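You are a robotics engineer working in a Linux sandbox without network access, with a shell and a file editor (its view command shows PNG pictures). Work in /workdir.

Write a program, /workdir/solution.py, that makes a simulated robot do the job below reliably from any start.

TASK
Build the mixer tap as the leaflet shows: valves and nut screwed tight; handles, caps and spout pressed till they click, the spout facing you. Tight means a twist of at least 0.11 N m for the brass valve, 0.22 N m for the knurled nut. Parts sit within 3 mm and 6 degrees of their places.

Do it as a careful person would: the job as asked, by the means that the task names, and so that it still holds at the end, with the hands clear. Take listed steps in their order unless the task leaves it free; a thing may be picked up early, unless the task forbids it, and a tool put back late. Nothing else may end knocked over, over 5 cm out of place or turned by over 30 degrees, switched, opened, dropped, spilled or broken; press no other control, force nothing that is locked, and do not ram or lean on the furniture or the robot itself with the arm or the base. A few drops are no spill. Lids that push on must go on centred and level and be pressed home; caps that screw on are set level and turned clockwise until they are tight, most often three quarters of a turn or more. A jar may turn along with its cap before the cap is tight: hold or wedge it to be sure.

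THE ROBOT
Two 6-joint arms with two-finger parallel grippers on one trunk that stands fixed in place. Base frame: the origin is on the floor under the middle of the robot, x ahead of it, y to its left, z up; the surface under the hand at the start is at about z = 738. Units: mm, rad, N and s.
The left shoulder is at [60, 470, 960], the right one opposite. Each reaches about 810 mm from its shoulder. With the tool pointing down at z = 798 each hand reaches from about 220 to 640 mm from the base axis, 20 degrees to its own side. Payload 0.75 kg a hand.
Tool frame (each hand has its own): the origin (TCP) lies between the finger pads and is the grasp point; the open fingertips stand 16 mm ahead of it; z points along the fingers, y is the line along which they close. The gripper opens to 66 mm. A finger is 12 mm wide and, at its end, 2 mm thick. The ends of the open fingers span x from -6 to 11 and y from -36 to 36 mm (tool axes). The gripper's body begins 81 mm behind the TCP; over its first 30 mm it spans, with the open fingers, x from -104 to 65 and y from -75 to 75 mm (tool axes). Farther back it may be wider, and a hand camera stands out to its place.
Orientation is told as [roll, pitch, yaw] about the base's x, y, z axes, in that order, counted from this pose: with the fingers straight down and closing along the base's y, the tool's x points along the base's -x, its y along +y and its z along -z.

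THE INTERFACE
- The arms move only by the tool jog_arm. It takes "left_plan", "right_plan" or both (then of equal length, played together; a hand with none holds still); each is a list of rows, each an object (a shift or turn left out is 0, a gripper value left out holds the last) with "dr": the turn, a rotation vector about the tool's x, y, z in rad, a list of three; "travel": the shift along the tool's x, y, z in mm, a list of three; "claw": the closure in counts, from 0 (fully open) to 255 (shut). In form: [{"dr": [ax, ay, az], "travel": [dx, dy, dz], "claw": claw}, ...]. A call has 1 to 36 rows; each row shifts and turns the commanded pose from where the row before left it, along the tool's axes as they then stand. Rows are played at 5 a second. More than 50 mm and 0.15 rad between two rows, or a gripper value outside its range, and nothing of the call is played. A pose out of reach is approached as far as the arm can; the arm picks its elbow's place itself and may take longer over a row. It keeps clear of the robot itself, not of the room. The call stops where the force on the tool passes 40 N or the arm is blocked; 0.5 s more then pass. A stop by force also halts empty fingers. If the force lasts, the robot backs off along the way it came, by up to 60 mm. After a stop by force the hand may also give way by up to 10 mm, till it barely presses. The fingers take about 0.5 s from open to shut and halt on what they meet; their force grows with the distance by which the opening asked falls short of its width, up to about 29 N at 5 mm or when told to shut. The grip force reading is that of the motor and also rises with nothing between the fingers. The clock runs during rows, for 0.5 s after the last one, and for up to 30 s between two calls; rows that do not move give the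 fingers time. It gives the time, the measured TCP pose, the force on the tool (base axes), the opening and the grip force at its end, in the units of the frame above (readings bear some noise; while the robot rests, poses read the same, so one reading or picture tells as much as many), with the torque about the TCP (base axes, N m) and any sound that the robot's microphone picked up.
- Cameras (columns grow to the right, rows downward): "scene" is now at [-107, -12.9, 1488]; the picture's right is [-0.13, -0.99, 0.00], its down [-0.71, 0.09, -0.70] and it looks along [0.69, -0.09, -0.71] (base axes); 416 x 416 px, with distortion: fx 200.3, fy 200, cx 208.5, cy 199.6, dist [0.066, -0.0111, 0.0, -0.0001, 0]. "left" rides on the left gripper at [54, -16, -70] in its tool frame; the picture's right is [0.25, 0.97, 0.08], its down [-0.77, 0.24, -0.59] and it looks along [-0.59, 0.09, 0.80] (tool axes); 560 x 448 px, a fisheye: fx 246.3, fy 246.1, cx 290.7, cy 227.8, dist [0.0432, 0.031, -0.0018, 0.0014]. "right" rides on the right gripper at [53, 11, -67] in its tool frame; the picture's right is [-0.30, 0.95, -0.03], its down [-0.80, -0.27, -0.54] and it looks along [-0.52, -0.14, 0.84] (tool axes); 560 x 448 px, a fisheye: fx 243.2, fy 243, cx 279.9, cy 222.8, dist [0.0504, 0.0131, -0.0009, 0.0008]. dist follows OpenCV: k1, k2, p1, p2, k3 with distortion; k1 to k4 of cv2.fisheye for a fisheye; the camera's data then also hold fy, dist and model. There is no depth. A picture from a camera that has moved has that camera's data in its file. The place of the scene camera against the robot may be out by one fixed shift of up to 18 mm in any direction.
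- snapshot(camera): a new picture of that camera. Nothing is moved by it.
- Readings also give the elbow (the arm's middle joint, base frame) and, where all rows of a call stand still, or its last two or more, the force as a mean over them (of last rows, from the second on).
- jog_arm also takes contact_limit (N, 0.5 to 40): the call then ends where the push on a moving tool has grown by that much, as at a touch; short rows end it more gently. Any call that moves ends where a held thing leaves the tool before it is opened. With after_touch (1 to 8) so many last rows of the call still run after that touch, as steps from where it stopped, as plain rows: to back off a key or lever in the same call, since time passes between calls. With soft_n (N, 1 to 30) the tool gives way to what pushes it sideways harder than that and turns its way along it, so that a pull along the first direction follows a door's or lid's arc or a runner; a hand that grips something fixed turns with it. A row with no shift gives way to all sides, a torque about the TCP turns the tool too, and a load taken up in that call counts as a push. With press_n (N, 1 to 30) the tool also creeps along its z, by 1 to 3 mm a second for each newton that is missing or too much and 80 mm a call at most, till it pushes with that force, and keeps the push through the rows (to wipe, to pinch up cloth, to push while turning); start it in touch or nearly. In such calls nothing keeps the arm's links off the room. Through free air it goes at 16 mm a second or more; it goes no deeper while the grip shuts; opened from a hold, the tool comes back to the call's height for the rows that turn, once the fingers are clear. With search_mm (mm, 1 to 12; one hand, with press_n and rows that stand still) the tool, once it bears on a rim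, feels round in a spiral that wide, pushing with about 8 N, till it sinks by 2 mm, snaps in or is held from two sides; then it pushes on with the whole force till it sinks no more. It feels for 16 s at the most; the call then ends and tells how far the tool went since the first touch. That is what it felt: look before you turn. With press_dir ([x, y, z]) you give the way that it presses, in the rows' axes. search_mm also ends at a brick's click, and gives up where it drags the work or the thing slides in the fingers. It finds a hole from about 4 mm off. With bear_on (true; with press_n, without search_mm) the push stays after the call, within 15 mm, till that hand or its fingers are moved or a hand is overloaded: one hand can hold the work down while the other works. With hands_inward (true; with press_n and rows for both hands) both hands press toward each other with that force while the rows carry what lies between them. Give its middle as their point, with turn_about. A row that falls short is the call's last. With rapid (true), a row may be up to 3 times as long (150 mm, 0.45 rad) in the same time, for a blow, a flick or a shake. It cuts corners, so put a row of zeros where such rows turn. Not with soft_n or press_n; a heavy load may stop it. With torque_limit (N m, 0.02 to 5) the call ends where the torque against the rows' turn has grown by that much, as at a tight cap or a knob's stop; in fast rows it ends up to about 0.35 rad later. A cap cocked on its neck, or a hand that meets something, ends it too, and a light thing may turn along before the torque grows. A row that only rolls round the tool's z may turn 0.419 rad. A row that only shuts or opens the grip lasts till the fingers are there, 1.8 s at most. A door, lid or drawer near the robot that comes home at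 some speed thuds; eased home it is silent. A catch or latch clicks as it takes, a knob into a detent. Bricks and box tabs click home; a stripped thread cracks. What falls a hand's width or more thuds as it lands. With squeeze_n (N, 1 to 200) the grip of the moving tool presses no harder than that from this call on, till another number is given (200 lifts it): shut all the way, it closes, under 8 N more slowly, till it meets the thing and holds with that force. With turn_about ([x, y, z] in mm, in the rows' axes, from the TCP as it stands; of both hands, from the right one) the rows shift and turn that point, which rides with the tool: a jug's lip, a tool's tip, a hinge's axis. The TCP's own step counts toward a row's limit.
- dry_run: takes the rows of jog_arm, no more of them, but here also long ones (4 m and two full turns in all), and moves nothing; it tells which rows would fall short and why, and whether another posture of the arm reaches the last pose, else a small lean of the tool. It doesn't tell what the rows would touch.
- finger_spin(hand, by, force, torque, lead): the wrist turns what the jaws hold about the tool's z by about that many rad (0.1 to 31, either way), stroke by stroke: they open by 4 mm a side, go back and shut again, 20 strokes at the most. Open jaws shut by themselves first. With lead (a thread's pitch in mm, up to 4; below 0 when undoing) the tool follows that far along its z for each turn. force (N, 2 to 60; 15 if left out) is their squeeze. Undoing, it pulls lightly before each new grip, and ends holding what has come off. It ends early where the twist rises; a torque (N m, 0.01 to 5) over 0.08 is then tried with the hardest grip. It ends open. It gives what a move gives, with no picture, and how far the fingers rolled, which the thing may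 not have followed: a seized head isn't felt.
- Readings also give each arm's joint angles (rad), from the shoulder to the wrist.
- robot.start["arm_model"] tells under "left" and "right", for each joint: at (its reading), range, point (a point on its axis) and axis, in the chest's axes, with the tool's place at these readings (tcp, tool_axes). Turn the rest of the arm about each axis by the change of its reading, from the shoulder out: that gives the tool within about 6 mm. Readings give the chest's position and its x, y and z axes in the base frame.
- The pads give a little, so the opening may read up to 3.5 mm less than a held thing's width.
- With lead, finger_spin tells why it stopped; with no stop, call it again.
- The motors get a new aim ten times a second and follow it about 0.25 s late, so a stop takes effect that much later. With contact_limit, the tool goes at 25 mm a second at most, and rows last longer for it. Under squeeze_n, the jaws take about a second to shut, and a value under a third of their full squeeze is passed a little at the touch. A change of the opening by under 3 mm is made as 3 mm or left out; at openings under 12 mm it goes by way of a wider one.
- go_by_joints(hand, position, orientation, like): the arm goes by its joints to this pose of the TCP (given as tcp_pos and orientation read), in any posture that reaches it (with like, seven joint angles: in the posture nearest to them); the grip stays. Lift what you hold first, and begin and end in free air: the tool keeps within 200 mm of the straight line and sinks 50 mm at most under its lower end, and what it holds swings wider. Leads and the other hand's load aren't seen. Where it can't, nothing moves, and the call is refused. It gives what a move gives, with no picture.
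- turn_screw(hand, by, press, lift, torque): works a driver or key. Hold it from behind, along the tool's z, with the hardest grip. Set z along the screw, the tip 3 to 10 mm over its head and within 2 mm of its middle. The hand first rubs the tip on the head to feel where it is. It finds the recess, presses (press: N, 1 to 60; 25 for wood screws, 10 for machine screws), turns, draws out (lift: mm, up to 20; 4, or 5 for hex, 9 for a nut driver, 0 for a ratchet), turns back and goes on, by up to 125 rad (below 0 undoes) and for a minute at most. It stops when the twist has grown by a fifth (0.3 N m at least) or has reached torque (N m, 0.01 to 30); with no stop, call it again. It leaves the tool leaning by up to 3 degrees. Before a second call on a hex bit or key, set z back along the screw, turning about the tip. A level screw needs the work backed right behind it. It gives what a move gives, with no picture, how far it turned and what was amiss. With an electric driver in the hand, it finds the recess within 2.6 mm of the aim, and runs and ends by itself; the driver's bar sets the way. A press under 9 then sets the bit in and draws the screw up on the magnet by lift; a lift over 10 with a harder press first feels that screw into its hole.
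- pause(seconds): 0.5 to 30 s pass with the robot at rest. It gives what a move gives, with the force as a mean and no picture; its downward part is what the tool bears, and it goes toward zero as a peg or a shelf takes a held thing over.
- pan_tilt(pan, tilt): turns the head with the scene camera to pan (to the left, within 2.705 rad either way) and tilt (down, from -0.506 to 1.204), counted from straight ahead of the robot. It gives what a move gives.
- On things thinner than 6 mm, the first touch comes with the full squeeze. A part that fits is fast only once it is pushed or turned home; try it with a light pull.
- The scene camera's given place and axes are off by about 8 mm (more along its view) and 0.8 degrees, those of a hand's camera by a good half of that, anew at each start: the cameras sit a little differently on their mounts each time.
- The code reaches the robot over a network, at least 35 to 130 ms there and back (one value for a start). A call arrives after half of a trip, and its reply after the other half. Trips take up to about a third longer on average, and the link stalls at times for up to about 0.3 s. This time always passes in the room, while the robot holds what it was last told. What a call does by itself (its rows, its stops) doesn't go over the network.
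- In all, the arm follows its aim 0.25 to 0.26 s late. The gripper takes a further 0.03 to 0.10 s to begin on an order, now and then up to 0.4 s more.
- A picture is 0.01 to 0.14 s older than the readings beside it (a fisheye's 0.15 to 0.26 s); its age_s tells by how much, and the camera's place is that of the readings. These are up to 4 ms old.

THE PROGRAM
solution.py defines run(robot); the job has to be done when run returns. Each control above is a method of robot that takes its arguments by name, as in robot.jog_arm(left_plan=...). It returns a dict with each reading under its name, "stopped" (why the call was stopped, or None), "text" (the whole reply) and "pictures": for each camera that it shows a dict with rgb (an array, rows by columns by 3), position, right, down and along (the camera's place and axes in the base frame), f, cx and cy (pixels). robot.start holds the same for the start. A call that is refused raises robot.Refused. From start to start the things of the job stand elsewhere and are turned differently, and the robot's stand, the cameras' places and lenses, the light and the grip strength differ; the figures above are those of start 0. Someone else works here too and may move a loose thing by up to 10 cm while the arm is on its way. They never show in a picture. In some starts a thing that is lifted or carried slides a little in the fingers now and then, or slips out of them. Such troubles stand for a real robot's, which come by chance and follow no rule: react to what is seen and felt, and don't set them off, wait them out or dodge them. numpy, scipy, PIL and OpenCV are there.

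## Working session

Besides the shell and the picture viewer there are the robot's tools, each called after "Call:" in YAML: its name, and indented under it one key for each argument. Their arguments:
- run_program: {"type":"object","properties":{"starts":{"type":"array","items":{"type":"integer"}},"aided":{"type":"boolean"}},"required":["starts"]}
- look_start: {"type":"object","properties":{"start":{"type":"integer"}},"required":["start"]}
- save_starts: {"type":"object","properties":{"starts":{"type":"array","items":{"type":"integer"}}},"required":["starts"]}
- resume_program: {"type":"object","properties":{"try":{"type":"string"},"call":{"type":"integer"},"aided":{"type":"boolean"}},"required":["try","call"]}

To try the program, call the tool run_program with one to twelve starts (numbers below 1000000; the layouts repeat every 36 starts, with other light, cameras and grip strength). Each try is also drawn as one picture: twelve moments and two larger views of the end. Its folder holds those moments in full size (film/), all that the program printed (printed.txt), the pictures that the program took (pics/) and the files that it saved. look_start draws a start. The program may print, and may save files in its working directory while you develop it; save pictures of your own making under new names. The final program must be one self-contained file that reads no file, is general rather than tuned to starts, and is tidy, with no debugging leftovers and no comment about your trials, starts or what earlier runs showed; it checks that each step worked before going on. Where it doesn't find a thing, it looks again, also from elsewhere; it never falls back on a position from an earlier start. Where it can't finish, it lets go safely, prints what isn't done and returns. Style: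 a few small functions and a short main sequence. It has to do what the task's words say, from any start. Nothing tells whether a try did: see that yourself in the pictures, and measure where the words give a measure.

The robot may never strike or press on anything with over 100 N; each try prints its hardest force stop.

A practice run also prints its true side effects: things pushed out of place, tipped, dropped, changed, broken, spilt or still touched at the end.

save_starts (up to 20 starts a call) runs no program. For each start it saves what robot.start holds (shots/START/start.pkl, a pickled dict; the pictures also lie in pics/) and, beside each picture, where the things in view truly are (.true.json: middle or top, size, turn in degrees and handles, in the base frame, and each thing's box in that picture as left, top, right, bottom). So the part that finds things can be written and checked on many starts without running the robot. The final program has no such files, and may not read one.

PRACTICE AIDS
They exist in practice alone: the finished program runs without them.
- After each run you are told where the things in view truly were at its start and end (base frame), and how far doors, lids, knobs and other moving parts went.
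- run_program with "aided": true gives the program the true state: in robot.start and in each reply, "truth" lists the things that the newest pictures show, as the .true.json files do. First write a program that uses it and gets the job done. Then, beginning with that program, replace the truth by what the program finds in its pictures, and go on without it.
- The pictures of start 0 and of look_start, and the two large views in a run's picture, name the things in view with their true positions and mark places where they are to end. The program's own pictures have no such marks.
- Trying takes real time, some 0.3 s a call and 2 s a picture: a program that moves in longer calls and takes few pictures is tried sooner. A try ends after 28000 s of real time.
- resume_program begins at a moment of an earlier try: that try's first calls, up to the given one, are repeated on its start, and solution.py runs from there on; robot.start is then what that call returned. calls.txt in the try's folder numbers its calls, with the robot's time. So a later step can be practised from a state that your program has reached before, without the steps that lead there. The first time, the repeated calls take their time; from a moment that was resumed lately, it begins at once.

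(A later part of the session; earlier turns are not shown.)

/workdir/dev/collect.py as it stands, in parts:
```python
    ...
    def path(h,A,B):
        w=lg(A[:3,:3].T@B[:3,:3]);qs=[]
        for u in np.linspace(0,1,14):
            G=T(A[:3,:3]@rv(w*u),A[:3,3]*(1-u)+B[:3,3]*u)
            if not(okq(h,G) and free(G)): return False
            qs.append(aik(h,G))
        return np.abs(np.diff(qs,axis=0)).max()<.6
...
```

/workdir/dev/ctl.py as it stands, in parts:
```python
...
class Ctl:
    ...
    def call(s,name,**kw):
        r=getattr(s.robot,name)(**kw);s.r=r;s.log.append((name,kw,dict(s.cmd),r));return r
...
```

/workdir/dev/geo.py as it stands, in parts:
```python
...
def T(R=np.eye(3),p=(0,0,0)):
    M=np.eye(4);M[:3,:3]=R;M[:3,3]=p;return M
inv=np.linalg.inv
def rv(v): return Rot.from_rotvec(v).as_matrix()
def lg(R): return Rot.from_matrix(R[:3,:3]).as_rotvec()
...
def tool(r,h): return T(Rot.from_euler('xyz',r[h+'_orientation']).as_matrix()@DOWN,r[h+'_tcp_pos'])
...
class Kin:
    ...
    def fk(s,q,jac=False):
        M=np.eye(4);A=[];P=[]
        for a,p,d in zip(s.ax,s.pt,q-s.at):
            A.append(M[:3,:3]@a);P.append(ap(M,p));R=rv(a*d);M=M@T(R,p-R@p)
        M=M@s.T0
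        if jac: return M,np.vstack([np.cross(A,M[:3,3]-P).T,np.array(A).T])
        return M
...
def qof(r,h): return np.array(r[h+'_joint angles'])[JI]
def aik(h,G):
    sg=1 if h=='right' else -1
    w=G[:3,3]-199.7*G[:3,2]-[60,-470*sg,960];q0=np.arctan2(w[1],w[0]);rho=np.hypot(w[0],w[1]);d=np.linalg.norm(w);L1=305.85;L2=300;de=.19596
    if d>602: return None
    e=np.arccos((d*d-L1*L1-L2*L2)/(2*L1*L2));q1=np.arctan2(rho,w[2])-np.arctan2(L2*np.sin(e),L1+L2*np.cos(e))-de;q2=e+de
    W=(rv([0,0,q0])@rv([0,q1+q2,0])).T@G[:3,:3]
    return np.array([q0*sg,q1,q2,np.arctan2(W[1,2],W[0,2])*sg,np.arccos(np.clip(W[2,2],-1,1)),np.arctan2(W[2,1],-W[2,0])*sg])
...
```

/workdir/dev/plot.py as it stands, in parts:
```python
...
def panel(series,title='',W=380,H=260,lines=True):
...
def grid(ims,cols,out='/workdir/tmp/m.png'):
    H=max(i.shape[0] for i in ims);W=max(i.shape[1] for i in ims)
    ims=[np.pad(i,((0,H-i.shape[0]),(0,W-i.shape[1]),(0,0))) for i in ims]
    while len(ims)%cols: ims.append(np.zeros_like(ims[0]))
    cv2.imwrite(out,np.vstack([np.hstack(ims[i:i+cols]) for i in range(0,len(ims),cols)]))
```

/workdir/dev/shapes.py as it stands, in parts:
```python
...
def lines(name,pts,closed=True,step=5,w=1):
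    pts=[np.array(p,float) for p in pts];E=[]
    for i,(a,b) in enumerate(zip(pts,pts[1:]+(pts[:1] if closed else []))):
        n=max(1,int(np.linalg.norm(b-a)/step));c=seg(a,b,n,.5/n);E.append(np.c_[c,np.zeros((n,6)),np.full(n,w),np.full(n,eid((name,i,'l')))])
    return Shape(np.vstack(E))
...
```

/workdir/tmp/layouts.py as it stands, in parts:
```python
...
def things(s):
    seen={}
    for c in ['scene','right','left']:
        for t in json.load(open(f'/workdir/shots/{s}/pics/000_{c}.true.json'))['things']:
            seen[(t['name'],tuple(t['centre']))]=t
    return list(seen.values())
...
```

```bash
cd /workdir && grep sweep runs/008_start4/out.txt | cut -c6- | awk 'NR<28'; grep -v sweep runs/008_start4/out.txt | sed 's/cmd-G \[0. 0. 0.\]//' | cut -c1-420
```

```text
 0.0 [ -1.1   -5.03  -6.9  -11.92   1.45  11.62] [  1.16   4.93   7.45  11.63  -2.82 -10.74]
 0.125 [ -1.1   -1.34  -8.08 -11.44   0.91  11.31] [ 2.41  5.74 11.14 12.91 -0.53 -8.68]
 0.25 [-0.47  0.64 -1.98 -4.36 -0.06  9.36] [ 3.03  8.26  7.54  7.57  2.19 -4.98]
 0.375 [ 2.75  6.01 -1.64 -6.73  5.82 16.08] [ 1.06  7.39  9.7  11.69 -1.94 -9.96]
 0.5 [ 4.43  8.2   3.39 -5.54  3.49 12.99] [ 0.63  9.7   7.17 12.25  2.14 -5.11]
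 0.625 [ 4.03 12.34  6.93  2.45  5.84 11.39] [ 2.29 10.05  6.13  6.01  1.54 -1.77]
 0.75 [ 7.4  16.16  8.42 -3.38  8.56 17.47] [ 0.16 10.73  7.14 13.59  0.57 -6.09]
 0.875 [ 7.56 24.55  7.92 -3.26 15.   23.42] [  1.26   6.84  10.14  15.22  -4.12 -10.3 ]
 1.0 [ 7.5  28.09  8.08  4.72 15.18 23.22] [ 2.57  7.8  12.49  8.99 -2.55 -8.34]
 1.0 [ 7.5  28.09  8.08  4.72 15.18 23.22] [ 2.57  7.8  12.49  8.99 -2.55 -8.34]
 0.875 [ 7.53 27.33 10.4   4.65 14.62 18.29] [ 1.29  4.07  7.66  7.3  -3.74 -5.16]
 0.75 [ 7.44 27.69  9.28 -0.63 15.2  22.57] [  0.13  -0.8    6.28  10.84  -6.07 -11.19]
 0.625 [ 7.27 27.47  9.66 -2.51 14.26 18.62] [-0.95 -5.07  3.41 10.97 -6.89 -8.99]
 0.5 [ 5.84 26.72 10.48 -0.31 12.81 15.8 ] [-0.78 -8.82  0.08  7.02 -7.18 -7.93]
 0.375 [ 6.3  26.65 10.08 -4.68 11.9  18.07] [ -2.48 -13.26  -2.02   9.64  -8.02 -11.95]
 0.25 [  4.38  26.14  10.04 -10.91  10.27  16.19] [ -1.82 -17.23  -4.48  14.13  -8.14 -11.82]
 0.125 [ 3.41 26.37  9.45 -9.42  6.31 14.33] [ -2.1  -21.96  -6.39  10.89  -5.94 -11.71]
 0.0 [  2.89  23.14   3.21 -10.37   6.75  14.48] [ -2.83 -23.24  -2.65  10.08  -8.13 -13.6 ]
 -0.125 [-0.9  17.47  1.92 -9.88  6.38  3.42] [ -0.29 -22.06  -3.87   7.85  -9.51  -4.29]
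 -0.25 [-2.6  12.91 -1.27 -8.68  7.86  2.96] [  0.15 -22.01  -3.18   4.9  -12.74  -5.58]
 -0.375 [ -2.62   7.56   0.09 -16.96  -0.2    6.39] [ -1.07 -21.15  -7.04  11.43  -6.42 -10.77]
 -0.5 [ -2.66   3.42  -8.47 -17.62  -1.63   6.8 ] [ -2.29 -21.51  -0.98  10.33  -6.74 -12.93]
 -0.625 [ -4.86  -1.04 -10.24 -17.78  -2.6   -2.3 ] [ -1.33 -21.55  -1.71   8.75  -7.53  -5.58]
 -0.75 [ -6.17  -3.85  -9.21 -17.59  -5.93  -3.7 ] [ -1.28 -23.24  -5.24   6.81  -5.95  -5.93]
 -0.875 [ -5.41  -8.96 -10.12 -24.69  -8.12  -2.29] [ -3.28 -22.63  -6.84  12.16  -5.51  -9.09]
 -1.0 [ -9.35  -9.26 -19.26 -23.68  -6.93  -4.96] [ -0.6  -26.82  -0.2    9.4   -8.44  -8.17]
 -1.0 [ -9.35  -9.26 -19.26 -23.68  -6.93  -4.96] [ -0.6  -26.82  -0.2    9.4   -8.44  -8.17]
start t 55.2 pos-G [ -5.    -5.71 -10.4 ]  rot [-1.7   1.27 -0.16] F [-0.8, -0.3, -2.6] | None | 
touch4 t 59.7 pos-G [  4.4    2.19 -62.5 ]  rot [ 0.26 -0.79 -0.  ] F [-0.3, -0.4, 6.0] | stopped in row 20 (right hand): the force on the tool changed by as much as was asked; the commanded pose now lies on the row's line, as far along as the tool got | 
still t 60.9 pos-G [  4.4    2.19 -62.5 ]  rot [ 0.26 -0.79 -0.  ] F [0.7, -0.3, 6.3] | None | 
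up60 t 64.5 pos-G [ -1.2   -3.41 -12.9 ]  rot [-0.85  0.53 -0.17] F [-0.8, -1.2, -2.7] | None | 
touch10 t 68.9 pos-G [  7.4    4.99 -62.3 ]  rot [ 0.97 -1.42 -0.06] F [-1.1, 0.1, 6.2] | stopped in row 19 (right hand): the force on the tool changed by as much as was asked; the commanded pose now lies on the row's line, as far along as the tool got | 
still t 70.1 pos-G [  7.4    4.99 -62.3 ]  rot [ 0.97 -1.42 -0.06] F [0.4, -0.2, 6.1] | None | 
up60 t 73.7 pos-G [  1.8   -0.81 -13.9 ]  rot [-0.14 -0.1  -0.17] F [-0.8, -1.0, -2.8] | None | 
touch t 78.0 pos-G [  9.3    6.39 -62.1 ]  rot [ 1.23 -1.8  -0.06] F [1.1, 1.3, 4.6] | stopped in row 19 (right hand): the force on the tool changed by as much as was asked; the commanded pose now lies on the row's line, as far along as the tool got | 
press5 t 81.6 pos-G [  9.5    6.69 -62.1 ]  rot [ 1.29 -1.89 -0.06] F [-0.3, -1.1, 6.4] | None | 
still t 82.8 pos-G [  9.5    6.69 -62.1 ]  rot [ 1.29 -1.89 -0.06] F [-1.1, -0.9, 7.2] | None | 
press15 t 86.4 pos-G [ 10.8    7.69 -62.  ]  rot [ 1.68 -2.25  0.  ] F [-4.2, -3.9, 16.8] | None | 
still t 87.6 pos-G [ 10.8    7.69 -62.  ]  rot [ 1.68 -2.25  0.  ] F [-4.3, -3.3, 17.2] | None | 
press28 t 91.2 pos-G [ 12.5    9.39 -62.1 ]  rot [ 2.12 -2.79  0.01] F [-8.6, -9.9, 31.0] | None | 
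still t 92.4 pos-G [ 12.5    9.39 -62.1 ]  rot [ 2.12 -2.79  0.01] F [-9.2, -9.4, 30.5] | None | 
t: 92.4
left_tcp_pos: [348.2, 57.7, 966.8]
left_orientation: [0.014, 0.011, -0.003]
left_contact_force: [-1.4, 1.1, -0.7]
left_mean force: [-1.32, 1.65, -0.89]
left_wrist_torque: [-0.09, -0.01, -0.02]
left_width: 66.0
left_gripper_force: 0.0
left_joint angles: [0.96, 0.548, 0.0, 1.086, 0.002, 1.525, 0.956]
left_elbow: [179.0, 300.0, 1185.1]
right_tcp_pos: [354.4, -181.3, 758.9]
right_orientation: [0.003, -0.061, 0.6]
right_contact_force: [-9.2, -9.4, 30.5]
right_mean force: [-9.27, -9.58, 30.56]
right_wrist_torque: [-0.38, 0.43, 0.02]
right_width: 0.0
right_gripper_force: 25.9
right_joint angles: [0.78, 0.541, 0.0, 1.894, -0.012, 0.648, 0.187]
right_elbow: [205.9, -325.0, 1186.0]
right joints allow a turn about the tool's z of: [2.793, -3.142]
chest position: [-0.4, -0.1, 960.1]
chest axes: [[1.0, 0.0, 0.0005], [0.0, 1.0, 0.0], [-0.0005, 0.0, 1.0]]
head pan, tilt: [-0.12, 0.922]
up60 t 96.0 pos-G [  4.2    1.49 -32.6 ]  rot [-0.01 -0.7  -0.06] F [1.6, 1.8, -2.9] | None | 
touch t 99.3 pos-G [  9.2    7.39 -62.1 ]  rot [ 1.52 -2.01  0.12] F [0.3, -0.9, 6.1] | stopped in row 14 (right hand): the force on the tool changed by as much as was asked; the commanded pose now lies on the row's line, as far along as the tool got | 
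push5 t 100.7 pos-G [  9.3    7.39 -62.1 ]  rot [ 1.52 -2.01  0.12] F [-3.1, -2.5, 7.5] | None | 
push5 t 102.1 pos-G [ 10.3    8.39 -62.1 ]  rot [ 1.79 -2.31  0.12] F [-6.1, -5.0, 13.7] | None | 
push5 t 103.4 pos-G [ 11.2    9.39 -62.  ]  rot [ 2.05 -2.48  0.12] F [-8.8, -8.0, 22.9] | None | 
push5 t 104.8 pos-G [ 12.8   10.79 -62.1 ]  rot [ 2.44 -2.85  0.13] F [-11.0, -11.0, 29.7] | None | 
push5 t 105.9 pos-G [ 14.4   10.69 -61.6 ]  rot [ 2.78 -2.96 -0.04] F [-0.2, -0.4, 0.5] | stopped in row 3 (right hand): the force on the tool passed its limit at 40 N (the readings are from after the stop); the commanded pose is now the measured one | 
push5 t 107.3 pos-G [ 15.1   11.29 -61.8 ]  rot [ 2.92 -3.07 -0.15] F [-1.0, -0.8, 2.9] | None | 
push5 t 108.7 pos-G [ 16.    12.19 -62.  ]  rot [ 3.12 -3.35 -0.14] F [-3.8, -3.4, 11.6] | None | 
push5 t 110.1 pos-G [ 16.6   13.09 -61.8 ]  rot [ 3.38 -3.52 -0.02] F [-8.8, -9.2, 23.1] | None | 
back5 t 111.5 pos-G [ 16.6   12.99 -61.8 ]  rot [ 3.38 -3.52 -0.02] F [-5.3, -6.1, 20.6] | None | 
back5 t 112.8 pos-G [ 16.5   12.99 -61.8 ]  rot [ 3.38 -3.52 -0.02] F [0.1, -0.8, 11.4] | None | 
back5 t 114.2 pos-G [ 14.7   11.59 -61.7 ]  rot [ 2.8  -3.08  0.02] F [2.4, 1.9, 1.6] | None | 
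back5 t 115.6 pos-G [ 13.3    9.89 -61.8 ]  rot [ 2.3  -2.66 -0.05] F [1.7, 1.4, -0.8] | None | 
back5 t 117.0 pos-G [ 11.9    8.49 -60.7 ]  rot [ 1.92 -2.3  -0.05] F [3.4, 2.8, -4.0] | None | 
back5 t 118.4 pos-G [ 11.8    8.59 -55.6 ]  rot [ 1.92 -2.3  -0.05] F [3.1, 2.1, -3.9] | None | 
back5 t 119.8 pos-G [ 11.9    8.79 -50.7 ]  rot [ 1.98 -2.39  0.01] F [4.3, 3.3, -3.9] | None | 
back5 t 121.2 pos-G [ 11.6    8.79 -44.8 ]  rot [ 1.98 -2.39  0.01] F [3.2, 2.5, -3.1] | None | 
back5 t 122.6 pos-G [ 11.5    8.39 -40.2 ]  rot [ 1.98 -2.39  0.01] F [3.2, 3.9, -2.8] | None | 
back5 t 124.0 pos-G [ 11.4    8.39 -35.  ]  rot [ 1.98 -2.39  0.01] F [3.3, 3.7, -2.7] | None | 
back5 t 125.4 pos-G [ 11.3    7.89 -30.2 ]  rot [ 2.05 -2.49 -0.05] F [4.4, 4.4, -4.0] | None | 
back5 t 126.8 pos-G [  9.9    7.59 -25.4 ]  rot [ 1.82 -2.36  0.  ] F [3.2, 2.6, -3.4] | None | 
search t 141.3 pos-G [  8.2   20.19 -61.8 ]  rot [ 2.98 -3.44  0.02] F [-6.9, -6.1, 10.0] | None | 
t: 141.3
left_tcp_pos: [348.2, 57.7, 966.8]
left_orientation: [0.014, 0.011, -0.003]
left_contact_force: [-1.2, 1.4, -0.5]
left_mean force: [-1.09, 1.54, -0.81]
left_wrist_torque: [-0.09, 0.0, 0.0]
left_width: 66.0
left_gripper_force: 0.1
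left_joint angles: [0.96, 0.548, 0.0, 1.086, 0.002, 1.525, 0.956]
left_elbow: [179.0, 300.0, 1185.1]
right_tcp_pos: [350.1, -170.5, 759.2]
right_orientation: [0.009, -0.079, 0.6]
right_contact_force: [-6.9, -6.1, 10.0]
right_mean force: [-0.03, -0.33, 8.5]
right_wrist_torque: [-0.03, -0.01, 0.03]
right_width: 0.0
right_gripper_force: 0.0
right_joint angles: [0.806, 0.543, 0.0, 1.89, -0.014, 0.63, 0.215]
right_elbow: [203.0, -321.1, 1186.1]
right joints allow a turn about the tool's z of: [2.793, -3.142]
the right tool went since the first touch: [-5.7, 7.6, 0.0]
chest position: [-0.1, -0.1, 960.1]
chest axes: [[1.0, 0.0, 0.0002], [0.0, 1.0, 0.0], [-0.0002, 0.0, 1.0]]
head pan, tilt: [-0.12, 0.922]
stops so far: 1, the hardest at 40 N
still t 142.5 pos-G [  8.3   20.29 -61.8 ]  rot [ 2.98 -3.44  0.02] F [-7.1, -5.9, 10.1] | None | 
up60 t 146.1 pos-G [  2.9   13.39 -20.3 ]  rot [ 1.45 -2.13 -0.06] F [0.6, 0.3, -3.0] | None | 
```

```bash
cd /workdir && cat > tmp/a.py <<'E'
import sys;sys.path.insert(0,'dev')
from geo import *;from plot import *
ims=[]
for s in (4,7):
    L=pickle.load(open(f'runs/008_start{s}/log.pkl','rb'))['log'][:44];h='right'
    qc=np.array([aik(h,l[2][h]) for l in L]);q=np.array([qof(l[3],h) for l in L]);qa=np.array([aik(h,tool(l[3],h)) for l in L])
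    print((q-qa).std(0)*1e3,(q-qa).mean(0)*1e3)
    for j in range(6): ims.append(panel([((qc-qc[0])[:,j]*1e3,(q-qc[0])[:,j]*1e3)],f'j{j}',260,220))
    e=np.array([np.r_[lg(inv(l[2][h])@tool(l[3],h))*1e3,(inv(l[2][h])@tool(l[3],h))[:3,3]] for l in L])
    for j in range(6): ims.append(panel([(np.arange(44),e[:,j])],'rx ry rz x y z'.split()[j],260,220))
grid(ims,6)
E
python tmp/a.py; sed -n 3,5p runs/008_start4/calls.txt | cut -c1-400
```

```text
[0.53 0.75 1.   0.8  1.14 1.01] [ 0.1  -0.02 -0.12  0.22  1.32 -1.11]
[0.65 0.84 1.03 0.82 1.02 1.02] [-0.19  0.25 -0.4   0.23  1.19 -1.18]
3 5.2 s jog_arm
4 6.3 s jog_arm
5 7.5 s jog_arm
```

View /workdir/tmp/m.png

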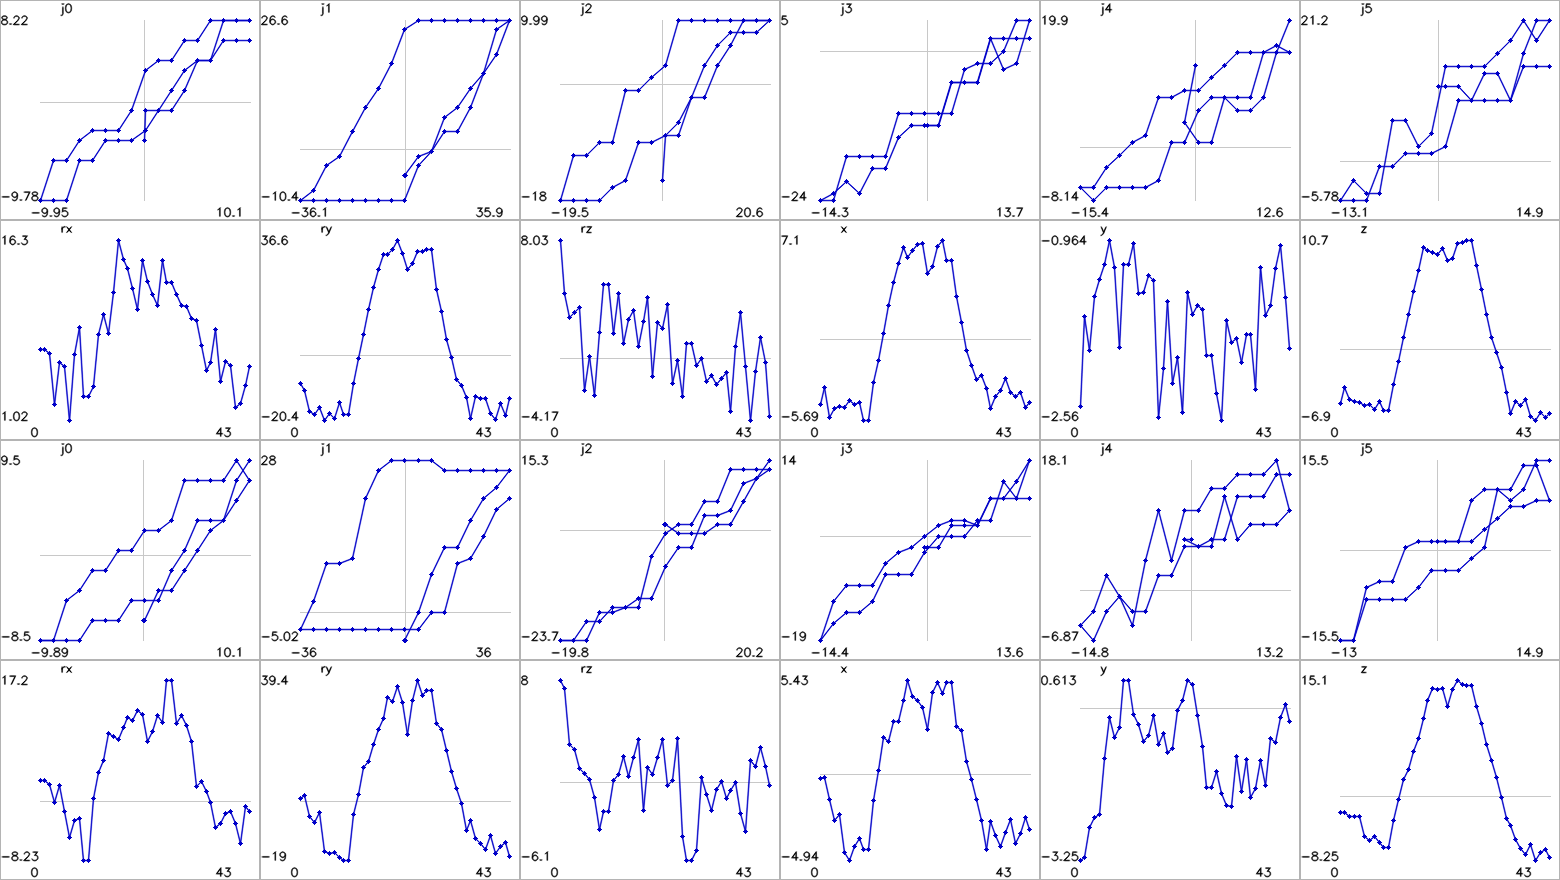

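```bash
cd /workdir
cat > tmp/a.py <<'E'
import sys;sys.path.insert(0,'dev');sys.path.insert(0,'tmp')
from geo import *;from layouts import things
for s in (4,7):
    D=pickle.load(open(f'runs/008_start{s}/log.pkl','rb'));L=D['log'];h='right';K=Kin(D['start'],h)
    i=[i for i,l in enumerate(L) if l[1].get('contact_limit')][-1];C=tool(L[i][3],h)
    for k in range(0,5):
        r=L[i+k][3];q=aik(h,tool(r,h));M,J=K.fk(q,True);tau=-J.T@np.r_[np.array(r.get(h+'_mean force',r[h+'_contact_force']))/1e3,r[h+'_wrist_torque']]
        print((aik(h,C@T(p=[0,0,5*k]))-q)*1e3,tau)
for s in range(36):
    th=things(s);b=[t for t in th if t['name']=='tap parts board'][0]
    for t in th:
        if t['name']=='tap leaflet': print(s,(np.array(t['centre'])-b['centre'])@rv([0,0,np.radians(b['yaw'])]),t['yaw']-b['yaw'],t['size'])
for s in(0,3,5,10):
    D=pickle.load(open(f'runs/007_start{s}/log.pkl','rb'));th={t['name']:t for e in D['pics'] for t in e['truth']};b=th['tap parts board'];t=th['tap leaflet'];print(s,(np.array(t['centre'])-b['centre'])@rv([0,0,np.radians(b['yaw'])]),t['yaw']-b['yaw'],t['size'],[k for k in th if 'tap' not in k][10:])
A=[]
for s in range(36):
    th=things(s);b=[t for t in th if t['name']=='tap parts board'][0]
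    A+=[(np.array(t['centre'])-b['centre'])@rv([0,0,np.radians(b['yaw'])]) for t in th if t['name'] in('brass valve','valve cover','cross handle','nylon bush','knurled nut')]
print(np.min(A,0),np.max(A,0))
E
python tmp/a.py
```

```text
[0. 0. 0. 0. 0. 0.] [ 0.33  2.44  1.09  0.12 -0.    0.02]
[  0.1   12.91  -0.87  -0.16 -12.04   0.3 ] [ 0.02  2.24 -0.37 -0.02 -1.02 -0.02]
[ -0.12  25.91  -2.31   0.22 -16.53  -0.13] [-0.18  4.15 -0.76 -0.07 -1.81 -0.02]
[  0.16  38.68  -2.76  -1.69 -23.57   1.75] [ 0.06  6.55 -0.93  0.06 -2.67  0.03]
[  0.6   50.94  -3.51  -2.43 -25.87   2.9 ] [ 0.06  8.45 -1.28 -0.04 -3.39 -0.02]
[0. 0. 0. 0. 0. 0.] [0.08 1.77 0.88 0.03 0.02 0.02]
[ -0.2   10.73  -0.3   -0.08 -10.42  -0.08] [-0.19  1.93 -0.54 -0.09 -1.12 -0.03]
[ -0.46  21.16   0.1    0.36 -13.99   1.52] [ 0.12  4.47  0.03  0.02 -1.65 -0.02]
[ -0.49  32.33  -1.1    0.1  -15.42   1.82] [ 0.23  5.41  0.11  0.06 -1.9   0.  ]
[ -0.55  43.45  -3.53   1.11 -15.89   1.26] [ 0.19  7.55  0.26  0.04 -2.53  0.02]
4 [ 24.76 331.23 112.  ] -6.0 [420.0, 193.0, 265.0]
13 [-99.88 338.72 114.  ] -7.0 [420.0, 193.0, 265.0]
16 [-10.16 316.67 113.  ] -5.0 [420.0, 193.0, 265.0]
22 [-48.24 298.93 112.  ] 3.0 [420.0, 193.0, 265.0]
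25 [ 43.54 334.74 111.  ] -14.0 [420.0, 193.0, 265.0]
28 [105.69 325.2  113.  ] -4.0 [420.0, 193.0, 265.0]
34 [ 28.2  340.94 112.  ] 11.0 [420.0, 193.0, 265.0]
0 [ 48.68 309.24 112.  ] 10.0 [420.0, 193.0, 265.0] []
3 [ -4.19 354.13 112.  ] -4.0 [420.0, 193.0, 265.0] ['red towel']
5 [-78. 340. 111.] -12.0 [420.0, 193.0, 265.0] []
10 [ -2.7  330.59 113.  ] 0.0 [420.0, 193.0, 265.0] ['red towel']
[-448.8  -157.43   -8.  ] [344.94 143.27   5.  ]
```

```bash
cd /workdir && mkdir -p src && cat > src/a_geometry.py <<'E'
"""Build the mixer tap.

The board, the body and the parts are found by fitting their outlines to the pictures. The same
fits tell how far each arm's joint readings are off. Sizes are nominal: they are multiplied by one
common scale, which is measured as well. Units are mm, rad and N; poses are 4 x 4 matrices.
"""
from dataclasses import dataclass
from itertools import combinations, product

import cv2
import numpy as np
from numpy import pi
from numpy.linalg import inv, norm
from scipy.spatial import ConvexHull
from scipy.spatial.transform import Rotation


class Failed(Exception):
    """A step did not work."""


# ---------------------------------------------------------------- poses

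def pose(vector):
    """The pose with this rotation vector and shift."""
    out = np.eye(4)
    out[:3, :3] = cv2.Rodrigues(np.array(vector[:3], float))[0]
    out[:3, 3] = vector[3:]
    return out


def at(x, y, z):
    return pose([0, 0, 0, x, y, z])


def rx(angle):
    return pose([angle, 0, 0, 0, 0, 0])


def ry(angle):
    return pose([0, angle, 0, 0, 0, 0])


def rz(angle):
    return pose([0, 0, angle, 0, 0, 0])


def scaled(scale):
    return np.diag([scale, scale, scale, 1.0])


def turn_of(frame):
    return Rotation.from_matrix(frame[:3, :3]).as_rotvec()


def yaw_of(frame):
    return np.arctan2(frame[1, 0], frame[0, 0])


def wrap(angle):
    return (angle + pi) % (2 * pi) - pi


def apply(frame, points):
    return np.asarray(points) @ frame[:3, :3].T + frame[:3, 3]


DOWN = ry(pi)
E
cat > src/b_shapes.py <<'E'
# ---------------------------------------------------------------- shapes

class Shape:
    """Convex solids and samples of their edges.

    A solid is (planes, middle, radius). A sample is a point, a tangent and two normals: it is
    part of the outline unless both normals face the eye or both face away.
    """

    def __init__(self, edges=(), solids=()):
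        self.edges = np.reshape(edges, (-1, 4, 3))
        self.solids = list(solids)

    def __add__(self, other):
        return Shape(np.vstack([self.edges, other.edges]), self.solids + other.solids)

    def moved(self, frame):
        scale, back = norm(frame[:3, 0]), inv(frame)
        edges = self.edges @ frame[:3, :3].T
        edges[:, 0] += frame[:3, 3]
        return Shape(edges, [(planes @ back * scale, apply(frame, middle), radius * scale)
                             for planes, middle, radius in self.solids])

    def hides(self, points, eye):
        hidden = np.zeros(len(points), bool)
        length = norm(eye - points, axis=1)
        ray = (eye - points) / length[:, None]
        for planes, middle, radius in self.solids:
            off = eye - middle
            near = np.flatnonzero(off @ off - (ray @ off) ** 2 < radius ** 2)
            if len(near):
                rate = ray[near] @ planes[:, :3].T + 1e-9
                cut = -(points[near] @ planes[:, :3].T + planes[:, 3] + 0.2) / rate
                leave = np.where(rate > 0, cut, length[near, None]).min(1)
                hidden[near] |= np.where(rate < 0, cut, 0).max(1) < leave
        return hidden

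    def outline(self, eye):
        facing = ((eye - self.edges[:, :1]) * self.edges[:, 2:]).sum(2)
        edges = self.edges[facing.prod(1) <= 0]
        return edges[~self.hides(edges[:, 0], eye)]

    def distance(self, points, most=30.0):
        """How far each point is at least from the solids."""
        gap = np.full(len(points), most)
        low, high = points.min(0), points.max(0)
        for planes, middle, radius in self.solids:
            if norm(middle - middle.clip(low, high)) < radius + most:
                near = ((points - middle) ** 2).sum(1) < (radius + most) ** 2
                outside = (points[near] @ planes[:, :3].T + planes[:, 3]).max(1)
                gap[near] = np.minimum(gap[near], outside)
        return gap


def solid(corners):
    corners = np.array(corners, float)
    middle = (corners.min(0) + corners.max(0)) / 2
    planes = np.unique(ConvexHull(corners).equations.round(4), axis=0)
    return Shape(solids=[(planes, middle, norm(corners - middle, axis=1).max())])


def line(start, end, step=4):
    way = np.subtract(end, start)
    count = max(1, int(norm(way) / step))
    return Shape([[start + way * (i + 0.5) / count, way / norm(way), 0 * way, 0 * way]
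                  for i in range(count)])


def join(shapes):
    return sum(shapes, Shape())


def loop(corners, z, step=5):
    return join(line((*a, z), (*b, z), step) for a, b in zip(corners, np.roll(corners, 1, 0)))


def oblong(x, y, half_x, half_y):
    return np.array([(-1, -1), (1, -1), (1, 1), (-1, 1)]) * (half_x, half_y) + (x, y)


def slab(corners, low, high, step):
    return solid([(*c, z) for c in corners for z in (low, high)]) + loop(corners, high, step)


def prism(corners, low, high, step):
    uprights = join(line((*c, low), (*c, high)) for c in corners)
    return slab(corners, low, high, step) + loop(corners, low, step) + uprights


def around(count, radius=1.0, z=0.0, phase=0.0):
    angle = np.arange(count) * 2 * pi / count + phase
    return np.c_[radius * np.cos(angle), radius * np.sin(angle), np.full(count, z)]


def rim(radius, z):
    count = int(np.clip(2.4 * radius, 14, 40))
    none = around(count, 0)
    return Shape(np.stack([around(count, radius, z), around(count, phase=pi / 2), none, none], 1))


def barrel(radius, low, high, step=3.5):
    """A cylinder with its two side lines."""
    count = max(1, int((high - low) / step))
    sides = [np.stack([around(48, radius, low + (high - low) * (i + 0.5) / count)]
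                      + [around(48, phase=a) for a in (pi / 2, -pi / 48, pi / 48)], 1)
             for i in range(count)]
    return Shape(sides) + solid(np.vstack([around(20, radius, low), around(20, radius, high)]))


def sleeve(radius, bore, low, high):
    return barrel(radius, low, high) + rim(radius, high) + rim(bore, high)


def board_shape():
    socket = sleeve(16.8, 10.1, 0, 13.5)
    cap_seat = barrel(13.2, 0, 12.2) + rim(13.2, 12.2)
    ring_seat = Shape(solids=barrel(17, 0, 8).solids)
    fixtures = [(socket, -190, 0), (socket, 190, 0), (cap_seat, -270, -95), (cap_seat, 270, -95),
                (ring_seat, -190, -95), (ring_seat, 190, -95),
                (barrel(8.6, 0, 14) + rim(8.6, 14), -275, -10),
                (barrel(16.8, 0, 30) + rim(16.8, 0) + rim(16.8, 30), 345, 20)]
    plate = oblong(0, 0, 390, 150)
    return (slab(plate, -12, 0, 12) + loop(plate, -12, 12)
            + join(shape.moved(at(x, y, 0)) for shape, x, y in fixtures))


def body_shape():
    deck = np.vstack([around(16, 27, phase=-pi / 2)[:9, :2] + (83, 0),
                      [(-100, 27), (-107, 24), (-110, 17), (-110, -17), (-107, -24), (-100, -27)]])
    ends = join(sleeve(12.8, 9.7, 46, 56).moved(at(x, 0, 0)) + loop(oblong(x, -42, 25, 9), 24.3)
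                for x in (-80, 80))
    return (prism(oblong(0, 0, 130, 55), 0, 24, 7) + slab(deck, 24, 46, 8)
            + sleeve(16, 13, 46, 85) + ends)


def handle_shape():
    spoke = barrel(3.4, 12, 19) + barrel(5.4, 20, 25) + barrel(3.8, 25, 28)
    return (sleeve(12, 6.6, 0, 25) + rim(12, 0)
            + join(spoke.moved(rz(i * pi / 2) @ at(0, 0, 17) @ ry(pi / 2)) for i in range(4)))


def spout_shape():
    bend = join(barrel(9.5, -7.5, 7.5).moved(at(0, -48, 129.5) @ rx(a) @ at(0, 48, 0))
                for a in (np.arange(10) + 0.5) * pi / 10)
    outlet = (barrel(9.5, 100, 129.5) + rim(9.5, 100)).moved(at(0, -96, 0))
    return (barrel(9.2, 0, 25) + barrel(13, 25, 29) + rim(13, 27) + barrel(9.5, 29, 129.5)
            + bend + outlet)


SHAPES = {
    "board": board_shape(),
    "body": body_shape(),
    "ring": barrel(22.7, 0, 7) + rim(22.7, 0) + rim(22.7, 7) + rim(21.3, 9) + rim(14, 9),
    "valve": (barrel(8.7, 0, 11) + rim(8.7, 0) + prism(around(6, 12.7)[:, :2], 11, 26, 3.5)
              + barrel(7.4, 26, 31) + rim(7.4, 31) + barrel(3.6, 31, 54) + rim(3.6, 54)),
    "cover": barrel(18.4, 0, 25) + rim(18.5, 0) + rim(18.4, 25) + rim(15.3, 28) + rim(4.5, 28),
    "bush": (barrel(12.4, 0, 20) + rim(12.4, 0) + rim(9.7, 0) + rim(16, 20)
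             + sleeve(16, 9.7, 20, 28)),
    "nut": barrel(21.3, 0, 22) + rim(21.3, 0) + rim(17, 0) + rim(19.7, 24.5) + rim(10.5, 24.5),
    "handle": handle_shape(),
    "cap": barrel(6, 0, 4.3) + rim(6, 0) + barrel(10.3, 4.3, 12.5) + rim(10.3, 4.3) + rim(10.3, 12.5),
    "spout": spout_shape(),
}

# One finger in the tool frame, with y counted from its pad: two solids and its sharpest edges.
FINGER = [[(8.5, 0, 16), (8.5, 1.8, 16), (-1, 0, 16), (-1, 1.8, 16),
           (-27, 7, -54), (22, 7, -54), (20, 27, -41), (-22, 27, -41)],
          [(16, 19, -23), (18, 33, -28), (22, 42, -42), (24, 42, -85), (24, 7, -85),
           (-30, 7, -85), (-30, 42, -85), (-27, 7, -50), (-22, 40, -42), (-17, 19, -23)]]
FINGER_SOLID = join(solid(corners) for corners in FINGER)
FINGER_BACK = line((8.7, 2.6, 14), (17.1, 20.5, -27))
FINGER_PAD = line((7.5, 0.1, 15.9), (0, -0.2, 15.1), 1.8) + line((-1.6, 0, 14), (-26.1, 6.9, -53.9))


def finger_frames(width):
    return [np.diag([1.0, side, 1, 1]) @ at(0, width / 2, 0) for side in (-1, 1)]
E
cat > src/c_pictures.py <<'E'
# ---------------------------------------------------------------- fitting outlines to pictures

def sample(image, pixels, how=cv2.INTER_LINEAR):
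    where = pixels.astype("f4").reshape(len(pixels), -1, 2)
    return cv2.remap(image, where, None, how).reshape(pixels.shape[:-1] + image.shape[2:])


class View:
    """A picture, the pose of its camera and the shape of whatever rides in front of that."""

    def __init__(self, picture):
        self.lens = picture
        self.image = cv2.GaussianBlur(picture["rgb"].astype("f4"), (0, 0), 0.6)
        axes = np.transpose([picture["right"], picture["down"], picture["along"]])
        self.frame = pose([*turn_of(axes), *picture["position"]])
        self.cover = Shape()
        self.edge_maps = {}

    @property
    def eye(self):
        return self.frame[:3, 3]

    def project(self, points):
        """The pixels of points in the camera's frame."""
        lens, k = self.lens, self.lens["dist"]
        off = np.hypot(points[..., 0], points[..., 1]) + 1e-9
        r = np.arctan2(off, points[..., 2])
        if lens["model"] != "fisheye":
            r, k = np.tan(r.clip(0, 1.05)), (k[0], k[1], k[4], 0)
        s = r * r
        r = r * (1 + s * (k[0] + s * (k[1] + s * (k[2] + s * k[3]))))
        return points[..., :2] * (r / off)[..., None] * (lens["f"], lens["fy"]) + (lens["cx"], lens["cy"])

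    def shows(self, points, others=Shape()):
        local = apply(inv(self.frame), points)
        pixels = self.project(local)
        shown = ((pixels > 4) & (pixels < np.subtract(self.image.shape[1::-1], 5))).all(1)
        shown &= local[:, 2] > 0.47 * norm(local, axis=1)
        shown[shown] = ~(self.cover + others).hides(points[shown], self.eye)
        return shown

    def colours(self, points):
        return sample(self.image, self.project(apply(inv(self.frame), points)))

    def outline(self, shape, frame, others=Shape()):
        """The samples of a shape's edges that this picture should show."""
        edges = shape.outline(apply(inv(frame), self.eye))
        return edges[self.shows(apply(frame, edges[:, 0]), others)]

    def edge_map(self, blur):
        """Strength and doubled direction of the edge at each pixel."""
        if blur not in self.edge_maps:
            image = cv2.GaussianBlur(np.log(self.image + 15), (0, 0), blur)
            gx, gy = cv2.Sobel(image, -1, 1, 0) * blur, cv2.Sobel(image, -1, 0, 1) * blur
            field = np.stack([(gx * gx - gy * gy).sum(2), 2 * (gx * gy).sum(2)], 2)
            self.edge_maps[blur] = field / (norm(field, axis=2, keepdims=True) + 0.7)
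        return self.edge_maps[blur]

    def crossings(self, pixels, normals, reach):
        """Offsets and strengths (0 to 1) of the four best edges along each normal."""
        steps = np.arange(-reach - 1.5, reach + 1.6, 0.5)
        beside = np.array([-1.5, 0, 1.5])[:, None] * (normals[:, None, None, ::-1] * (1, -1))
        across = pixels[:, None] + steps[:, None] * normals[:, None]
        strip = sample(self.image, across[:, :, None] + beside, cv2.INTER_CUBIC)
        strip /= strip.mean((1, 2, 3), keepdims=True) + 15
        jump = (strip[:, 4:] - strip[:, :-4]).mean(2)
        size = np.sqrt(jump.mean(2) ** 2 + 4 * jump.var(2))
        askew = np.abs((strip[:, 3:-3, 2] - strip[:, 3:-3, 0]).mean(2))
        before, here, after = size[:, :-2], size[:, 1:-1], size[:, 2:]
        peak = (here > before) & (here >= after)
        strength = peak * (here - 0.47 * askew).clip(0) ** 2
        offset = steps[3:-3] + peak * (before - after) / np.minimum(before + after - 2 * here, -1e-6) / 4
        best = np.argsort(-strength, 1)[:, :4]
        return (np.take_along_axis(offset, best, 1),
                np.take_along_axis(strength / (strength + 0.15 ** 2), best, 1))


class Fit:
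    """Finds the numbers x for which outlines fall on the edges in pictures.

    outlines holds pairs of a view and edge samples; frames(x) gives for each pair the samples'
    frame as seen from the camera. mean and spread (a covariance) are what is known beforehand.
    """

    def __init__(self, outlines, frames, mean, spread):
        self.outlines, self.frames = outlines, frames
        self.mean, self.spread = np.array(mean, float), spread
        self.x, self.covariance = self.mean, spread
        self.found = [np.zeros(len(edges)) for _, edges in outlines]

    @property
    def support(self):
        """The share of the samples that lie on an edge."""
        return sum(f.sum() for f in self.found) / (sum(map(len, self.found)) + 5)

    def linear(self, x):
        frames = np.array([self.frames(x + d) for d in 1e-4 * np.eye(len(x) + 1, len(x), -1)])
        for i, (view, edges) in enumerate(self.outlines):
            if len(edges):
                turned = edges[:, 0] @ frames[:, i, :3, :3].transpose(0, 2, 1)
                pixels = view.project(turned + frames[:, i, None, :3, 3])
                along = view.project(apply(frames[0, i], edges[:, 0] + 0.2 * edges[:, 1])) - pixels[0]
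                normals = along[:, ::-1] * (1, -1) / (norm(along, axis=1, keepdims=True) + 1e-12)
                yield i, view, pixels[0], normals, (pixels[1:] - pixels[0]) / 1e-4

    def guesses(self, count, blur):
        """Random draws of x, the best matching first, and how well they match."""
        draws = np.random.default_rng(0).standard_normal((count, len(self.mean)))
        draws = (draws @ np.linalg.cholesky(self.spread).T).astype("f4")
        score, total = np.zeros(count), 5
        for _, view, pixels, normals, slopes in self.linear(self.mean):
            some = slice(None, None, 1 + len(pixels) // 150)
            (nx, ny), slopes = normals[some].T, slopes[:, some].astype("f4")
            seen = sample(view.edge_map(blur), pixels[some].astype("f4") + np.tensordot(draws, slopes, 1))
            score += seen.reshape(count, -1) @ np.c_[nx * nx - ny * ny, 2 * nx * ny].astype("f4").ravel()
            total += len(nx)
        order = np.argsort(-score)
        return self.mean + draws[order], score[order] / total

    def refine(self, x, reaches=(8, 4, 2)):
        known = inv(self.spread)
        for reach in reaches:
            rows = [(np.full(len(pixels), i), (slopes * normals).sum(2).T,
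                     *view.crossings(pixels, normals, reach))
                    for i, view, pixels, normals, slopes in self.linear(x)]
            if not rows:
                return self
            owner, slope, offset, strength = map(np.concatenate, zip(*rows))
            step = np.zeros(len(x))
            for sigma in np.geomspace(0.6, 0.25, 6) * reach:
                miss = offset - (slope @ step)[:, None]
                weight = strength * np.exp(-0.5 * (miss / sigma) ** 2)
                weight /= (weight.sum(1, keepdims=True) + 0.15) * 6 * sigma ** 2
                certainty = slope.T @ (slope * weight.sum(1)[:, None]) + known
                pull = slope.T @ (weight * miss).sum(1) + known @ (self.mean - x - step)
                step += np.linalg.solve(certainty, pull)
            x = x + step
        found = (np.sqrt(strength) * np.exp(-0.5 * miss ** 2)).max(1)
        self.x, self.covariance = x, inv((certainty + certainty.T) / 2)
        self.found = [found[owner == i] for i in range(len(self.outlines))]
        return self

    def search(self, count, tries=4, blur=2.0):
        """The best of the fits that start from the best guesses."""
        starts = [self.mean, *self.guesses(count, blur)[0][:tries]]
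        fits = [Fit(self.outlines, self.frames, self.mean, self.spread).refine(x) for x in starts]
        return max(fits, key=lambda fit: fit.support)


def spread_of(*sigmas):
    return np.diag(np.square(np.hstack(sigmas)))


def fit_mount(views, widths, mount):
    """Where a hand's camera truly sits, from pictures of its own fingers."""
    outlines = []
    for view, width in zip(views, widths):
        for frame in finger_frames(width):
            pad_shows = apply(inv(frame), mount[:3, 3])[1] < -10
            finger = FINGER_BACK + FINGER_PAD if pad_shows else FINGER_BACK
            outlines.append((view, finger.moved(frame).edges))
    fit = Fit(outlines, lambda x: [inv(mount @ pose(x))] * len(outlines), np.zeros(6),
              spread_of([0.007] * 3, 3, 3, 8)).search(20000, 8)
    return mount @ pose(fit.x), fit.support
E
cat > dev/build.py <<'E'
import glob,sys
src='\n\n'.join(open(f).read() for f in sorted(glob.glob('/workdir/src/*.py')))
open('/workdir/dev/tap.py','w').write(src)
if 'final' in sys.argv: open('/workdir/solution.py','w').write(src)
E
python dev/build.py; cat > tmp/a.py <<'E'
import sys,time,pickle;sys.path.insert(0,'dev')
from tap import *;import geo
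M=pickle.load(open('tmp/mounts.pkl','rb'))[1]
for s in (0,3,5,10,16,28):
    D=pickle.load(open(f'runs/007_start{s}/log.pkl','rb'))
    for h in('left','right'):
        E=[e for e in D['pics'] if e['h']==h][:6];E=[E[0],E[1],E[3]];V=[View(e['pic']) for e in E];X=inv(geo.tool(E[0]['r'],h))@V[0].frame
        t=time.time();Y,sup=fit_mount(V,[e['r'][h+'_width'] for e in E],X);Z=at(2.3,0,0)@M[s,h]
        print(s,h,round(sup,2),np.degrees(turn_of(inv(Z)@Y)),Y[:3,3]-Z[:3,3],apply(Y@inv(Z),[0,0,16]),(inv(X)@Y)[:3,3],round(time.time()-t,1))
E
python tmp/a.py
```

```text
0 left 0.92 [ 0.06 -0.05  0.03] [-0.03  0.13 -0.11] [ 0.03  0.02 15.96] [ 2.2  -2.23 -2.22] 0.2
0 right 0.85 [-0.07 -0.03  0.04] [0.08 0.08 0.  ] [-0.02 -0.   15.94] [-0.91  3.73 -4.1 ] 0.2
3 left 0.92 [-0.08 -0.08  0.05] [0.08 0.11 0.03] [-0.05  0.04 15.96] [-2.64  0.13 13.27] 0.3
3 right 0.87 [-0.04  0.02 -0.02] [ 0.03 -0.02  0.01] [-0.03 -0.02 15.98] [ 0.92  7.01 15.7 ] 0.3
5 left 0.92 [-0.04  0.    0.01] [ 0.05 -0.03 -0.07] [-0.01 -0.01 15.89] [ 2.99 -0.76 -1.13] 0.2
5 right 0.86 [ 0.01 -0.31 -0.01] [-0.13  0.5   0.01] [ 0.   -0.02 16.02] [-2.01  3.91 -4.58] 0.2
10 left 0.93 [-0.01 -0.09  0.  ] [0.   0.14 0.  ] [-0.04 -0.01 15.99] [ 1.96 -1.88  1.15] 0.2
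10 right 0.91 [-0.02  0.02  0.01] [ 0.02 -0.   -0.03] [-0.02  0.01 15.95] [ 0.29 -4.85 -0.17] 0.2
16 left 0.93 [-0.02 -0.04  0.  ] [ 0.05  0.05 -0.05] [-0.    0.   15.93] [-2.34 -0.56  7.27] 0.2
16 right 0.91 [-0.06  0.05  0.01] [ 0.06 -0.06  0.01] [-0.04  0.01 15.96] [-2.08  1.76 -2.84] 0.2
28 left 0.94 [ 0.01 -0.09 -0.01] [ 0.01  0.13 -0.04] [-0.02 -0.03 15.96] [ 4.17  3.87 -6.24] 0.2
28 right 0.89 [0.05 0.04 0.01] [-0.02 -0.06 -0.13] [ 0.04  0.02 15.91] [-1.55  0.3   3.53] 0.2
```

```bash
cd /workdir && cat > tmp/a.py <<'E'
import sys,time,pickle;sys.path.insert(0,'dev');sys.path.insert(0,'tmp')
from tap import *;import geo;from layouts import things
def lying_at(x,y,z,yaw,s): return at(x,y,z)@rz(yaw)@scaled(s)
def find_flat(views,shape,guesses,sigmas,count,blur):
    fits=[]
    for g in guesses:
        fit=Fit([(v,v.outline(shape,lying_at(*g))) for v in views],lambda x:[inv(v.frame)@lying_at(*x) for v in views],g,spread_of(sigmas))
        X,sc=fit.guesses(count,blur);fits+=[(s_,x) for s_,x in zip(sc[:3],X[:3])]
    fits.sort(key=lambda a:-a[0]);out=[]
    for _,g in fits[:16]:
        out.append(Fit([(v,v.outline(shape,lying_at(*g))) for v in views],lambda x:[inv(v.frame)@lying_at(*x) for v in views],g,spread_of(sigmas)).refine(g,(5,3,2)))
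    return max(out,key=lambda f:f.support)
def one(s):
    st=pickle.load(open(f'shots/{s}/start.pkl','rb'));v=View(st['pictures']['scene']);th={t['name']:t for t in things(s)};t=time.time()
    b=find_flat([v],SHAPES['board'],[(x,y,750,-pi/2,.96) for x in(380,480,580) for y in range(-240,241,120)],(40,50,3,.1,.025),5000,1.5)
    y=find_flat([v],SHAPES['body'],[(b.x[0],b.x[1],b.x[2],a,b.x[4]) for a in np.arange(24)*pi/12],(60,90,.1,.1,.001),5000,1.2)
    B=th['tap parts board'];Y=th['tap body']
    print(s,round(b.support,2),b.x[:2]-B['centre'][:2],round(np.degrees(b.x[3])-B['yaw'],1),round(b.x[4]-B['size'][0]/780,3),'|',round(y.support,2),y.x[:2]-Y['centre'][:2]-b.x[:2]+B['centre'][:2],round(np.degrees(wrap(y.x[3]-np.radians(Y['yaw'])))),round(time.time()-t,1))
from multiprocessing import Pool
Pool(2).map(one,range(36))
E
export OMP_NUM_THREADS=1 OPENBLAS_NUM_THREADS=1; python tmp/a.py | sort -n
```

```text
0 0.64 [10.49  1.61] 1.4 -0.022 | 0.69 [4.   0.57] 0 0.9
1 0.66 [9.04 1.43] 0.8 0.008 | 0.69 [2.98 1.35] -1 0.8
2 0.69 [19.2  -9.76] 0.8 -0.004 | 0.73 [3.23 0.95] -1 0.8
3 0.67 [17.16 -4.29] -0.5 0.004 | 0.78 [ 3.44 -1.85] -1 1.2
4 0.66 [ 7.9 11.2] 0.1 0.001 | 0.71 [ 2.96 -0.71] -1 1.1
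5 0.65 [ 5.3  -1.77] 0.7 0.017 | 0.78 [3.75 0.24] 0 1.2
6 0.68 [-18.99  10.38] 1.2 -0.017 | 0.79 [ 3.32 -0.03] 0 1.2
7 0.69 [-5.04 -1.22] -0.4 0.001 | 0.75 [4.29 1.11] 0 1.0
8 0.71 [15.72 -0.65] 0.7 0.009 | 0.78 [2.76 0.05] 0 0.9
9 0.68 [ 4.85 -0.81] 0.0 -0.001 | 0.72 [ 5.57 -0.15] 0 0.9
10 0.65 [-11.02  -3.05] 2.1 0.012 | 0.74 [5.17 0.74] 0 1.2
11 0.7 [ 17.97 -21.36] 0.2 0.014 | 0.77 [2.69 1.17] -1 1.0
12 0.64 [  1.21 -24.63] 0.5 0.01 | 0.77 [3.75 3.43] 0 0.8
13 0.72 [21.02 -3.3 ] 0.6 0.013 | 0.82 [3.77 0.89] 0 0.9
14 0.71 [25.01 21.47] 0.1 0.018 | 0.76 [ 1.8  -1.04] 1 0.9
15 0.67 [-1.94 -6.24] 1.5 0.007 | 0.76 [3.11 3.37] 1 1.1
16 0.68 [16.32  1.39] 0.1 0.006 | 0.77 [2.66 0.08] -1 0.9
17 0.67 [14.9  -0.73] 0.1 0.036 | 0.68 [ 6.18 -0.51] 0 0.9
18 0.71 [ 17.52 -10.9 ] -0.6 0.028 | 0.77 [ 3.89 -0.02] -1 0.8
19 0.7 [2.4  9.31] -0.4 0.005 | 0.77 [ 4.48 -1.06] -1 0.8
20 0.69 [-0.11  0.8 ] 1.0 -0.006 | 0.78 [5.11 1.97] 0 0.8
21 0.62 [ 6.03 -9.56] 0.6 0.007 | 0.74 [5.25 0.69] -1 0.8
22 0.69 [ 5.32 12.5 ] 0.5 0.016 | 0.82 [ 3.99 -0.97] 0 0.8
23 0.7 [-7.47 14.03] 0.8 0.002 | 0.83 [ 3.36 -0.32] 1 1.0
24 0.71 [32.14  3.37] -0.1 0.021 | 0.74 [0.92 1.65] -1 0.9
25 0.68 [-9.24  1.29] 0.3 -0.008 | 0.79 [4.33 2.42] 0 0.8
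26 0.71 [ 36.69 -17.43] 1.0 0.048 | 0.78 [3.59 1.4 ] 0 0.8
27 0.68 [30.29  1.04] 1.1 0.009 | 0.76 [1.33 1.37] 1 0.8
28 0.68 [9.68 3.35] 0.5 0.008 | 0.7 [ 2.81 -1.71] 0 0.8
29 0.62 [ 16.23 -10.18] 0.2 0.006 | 0.75 [ 4.17 -0.44] 0 0.8
30 0.62 [2.55 4.23] 0.6 0.0 | 0.65 [ 4.77 -0.15] 180 0.9
31 0.7 [35.53 14.73] 0.3 0.02 | 0.78 [ 2.63 -1.16] 1 0.8
32 0.65 [38.65 12.03] 0.6 0.02 | 0.64 [ 4.16 -0.06] 2 0.8
33 0.65 [ 11.54 -12.49] 1.1 -0.014 | 0.66 [3.44 1.46] 0 0.8
34 0.66 [ 7.82 10.58] 0.2 0.002 | 0.76 [ 2.4  -1.05] -1 0.8
35 0.65 [  1.15 -28.81] -0.1 0.012 | 0.78 [1.35 3.11] -1 0.8
```

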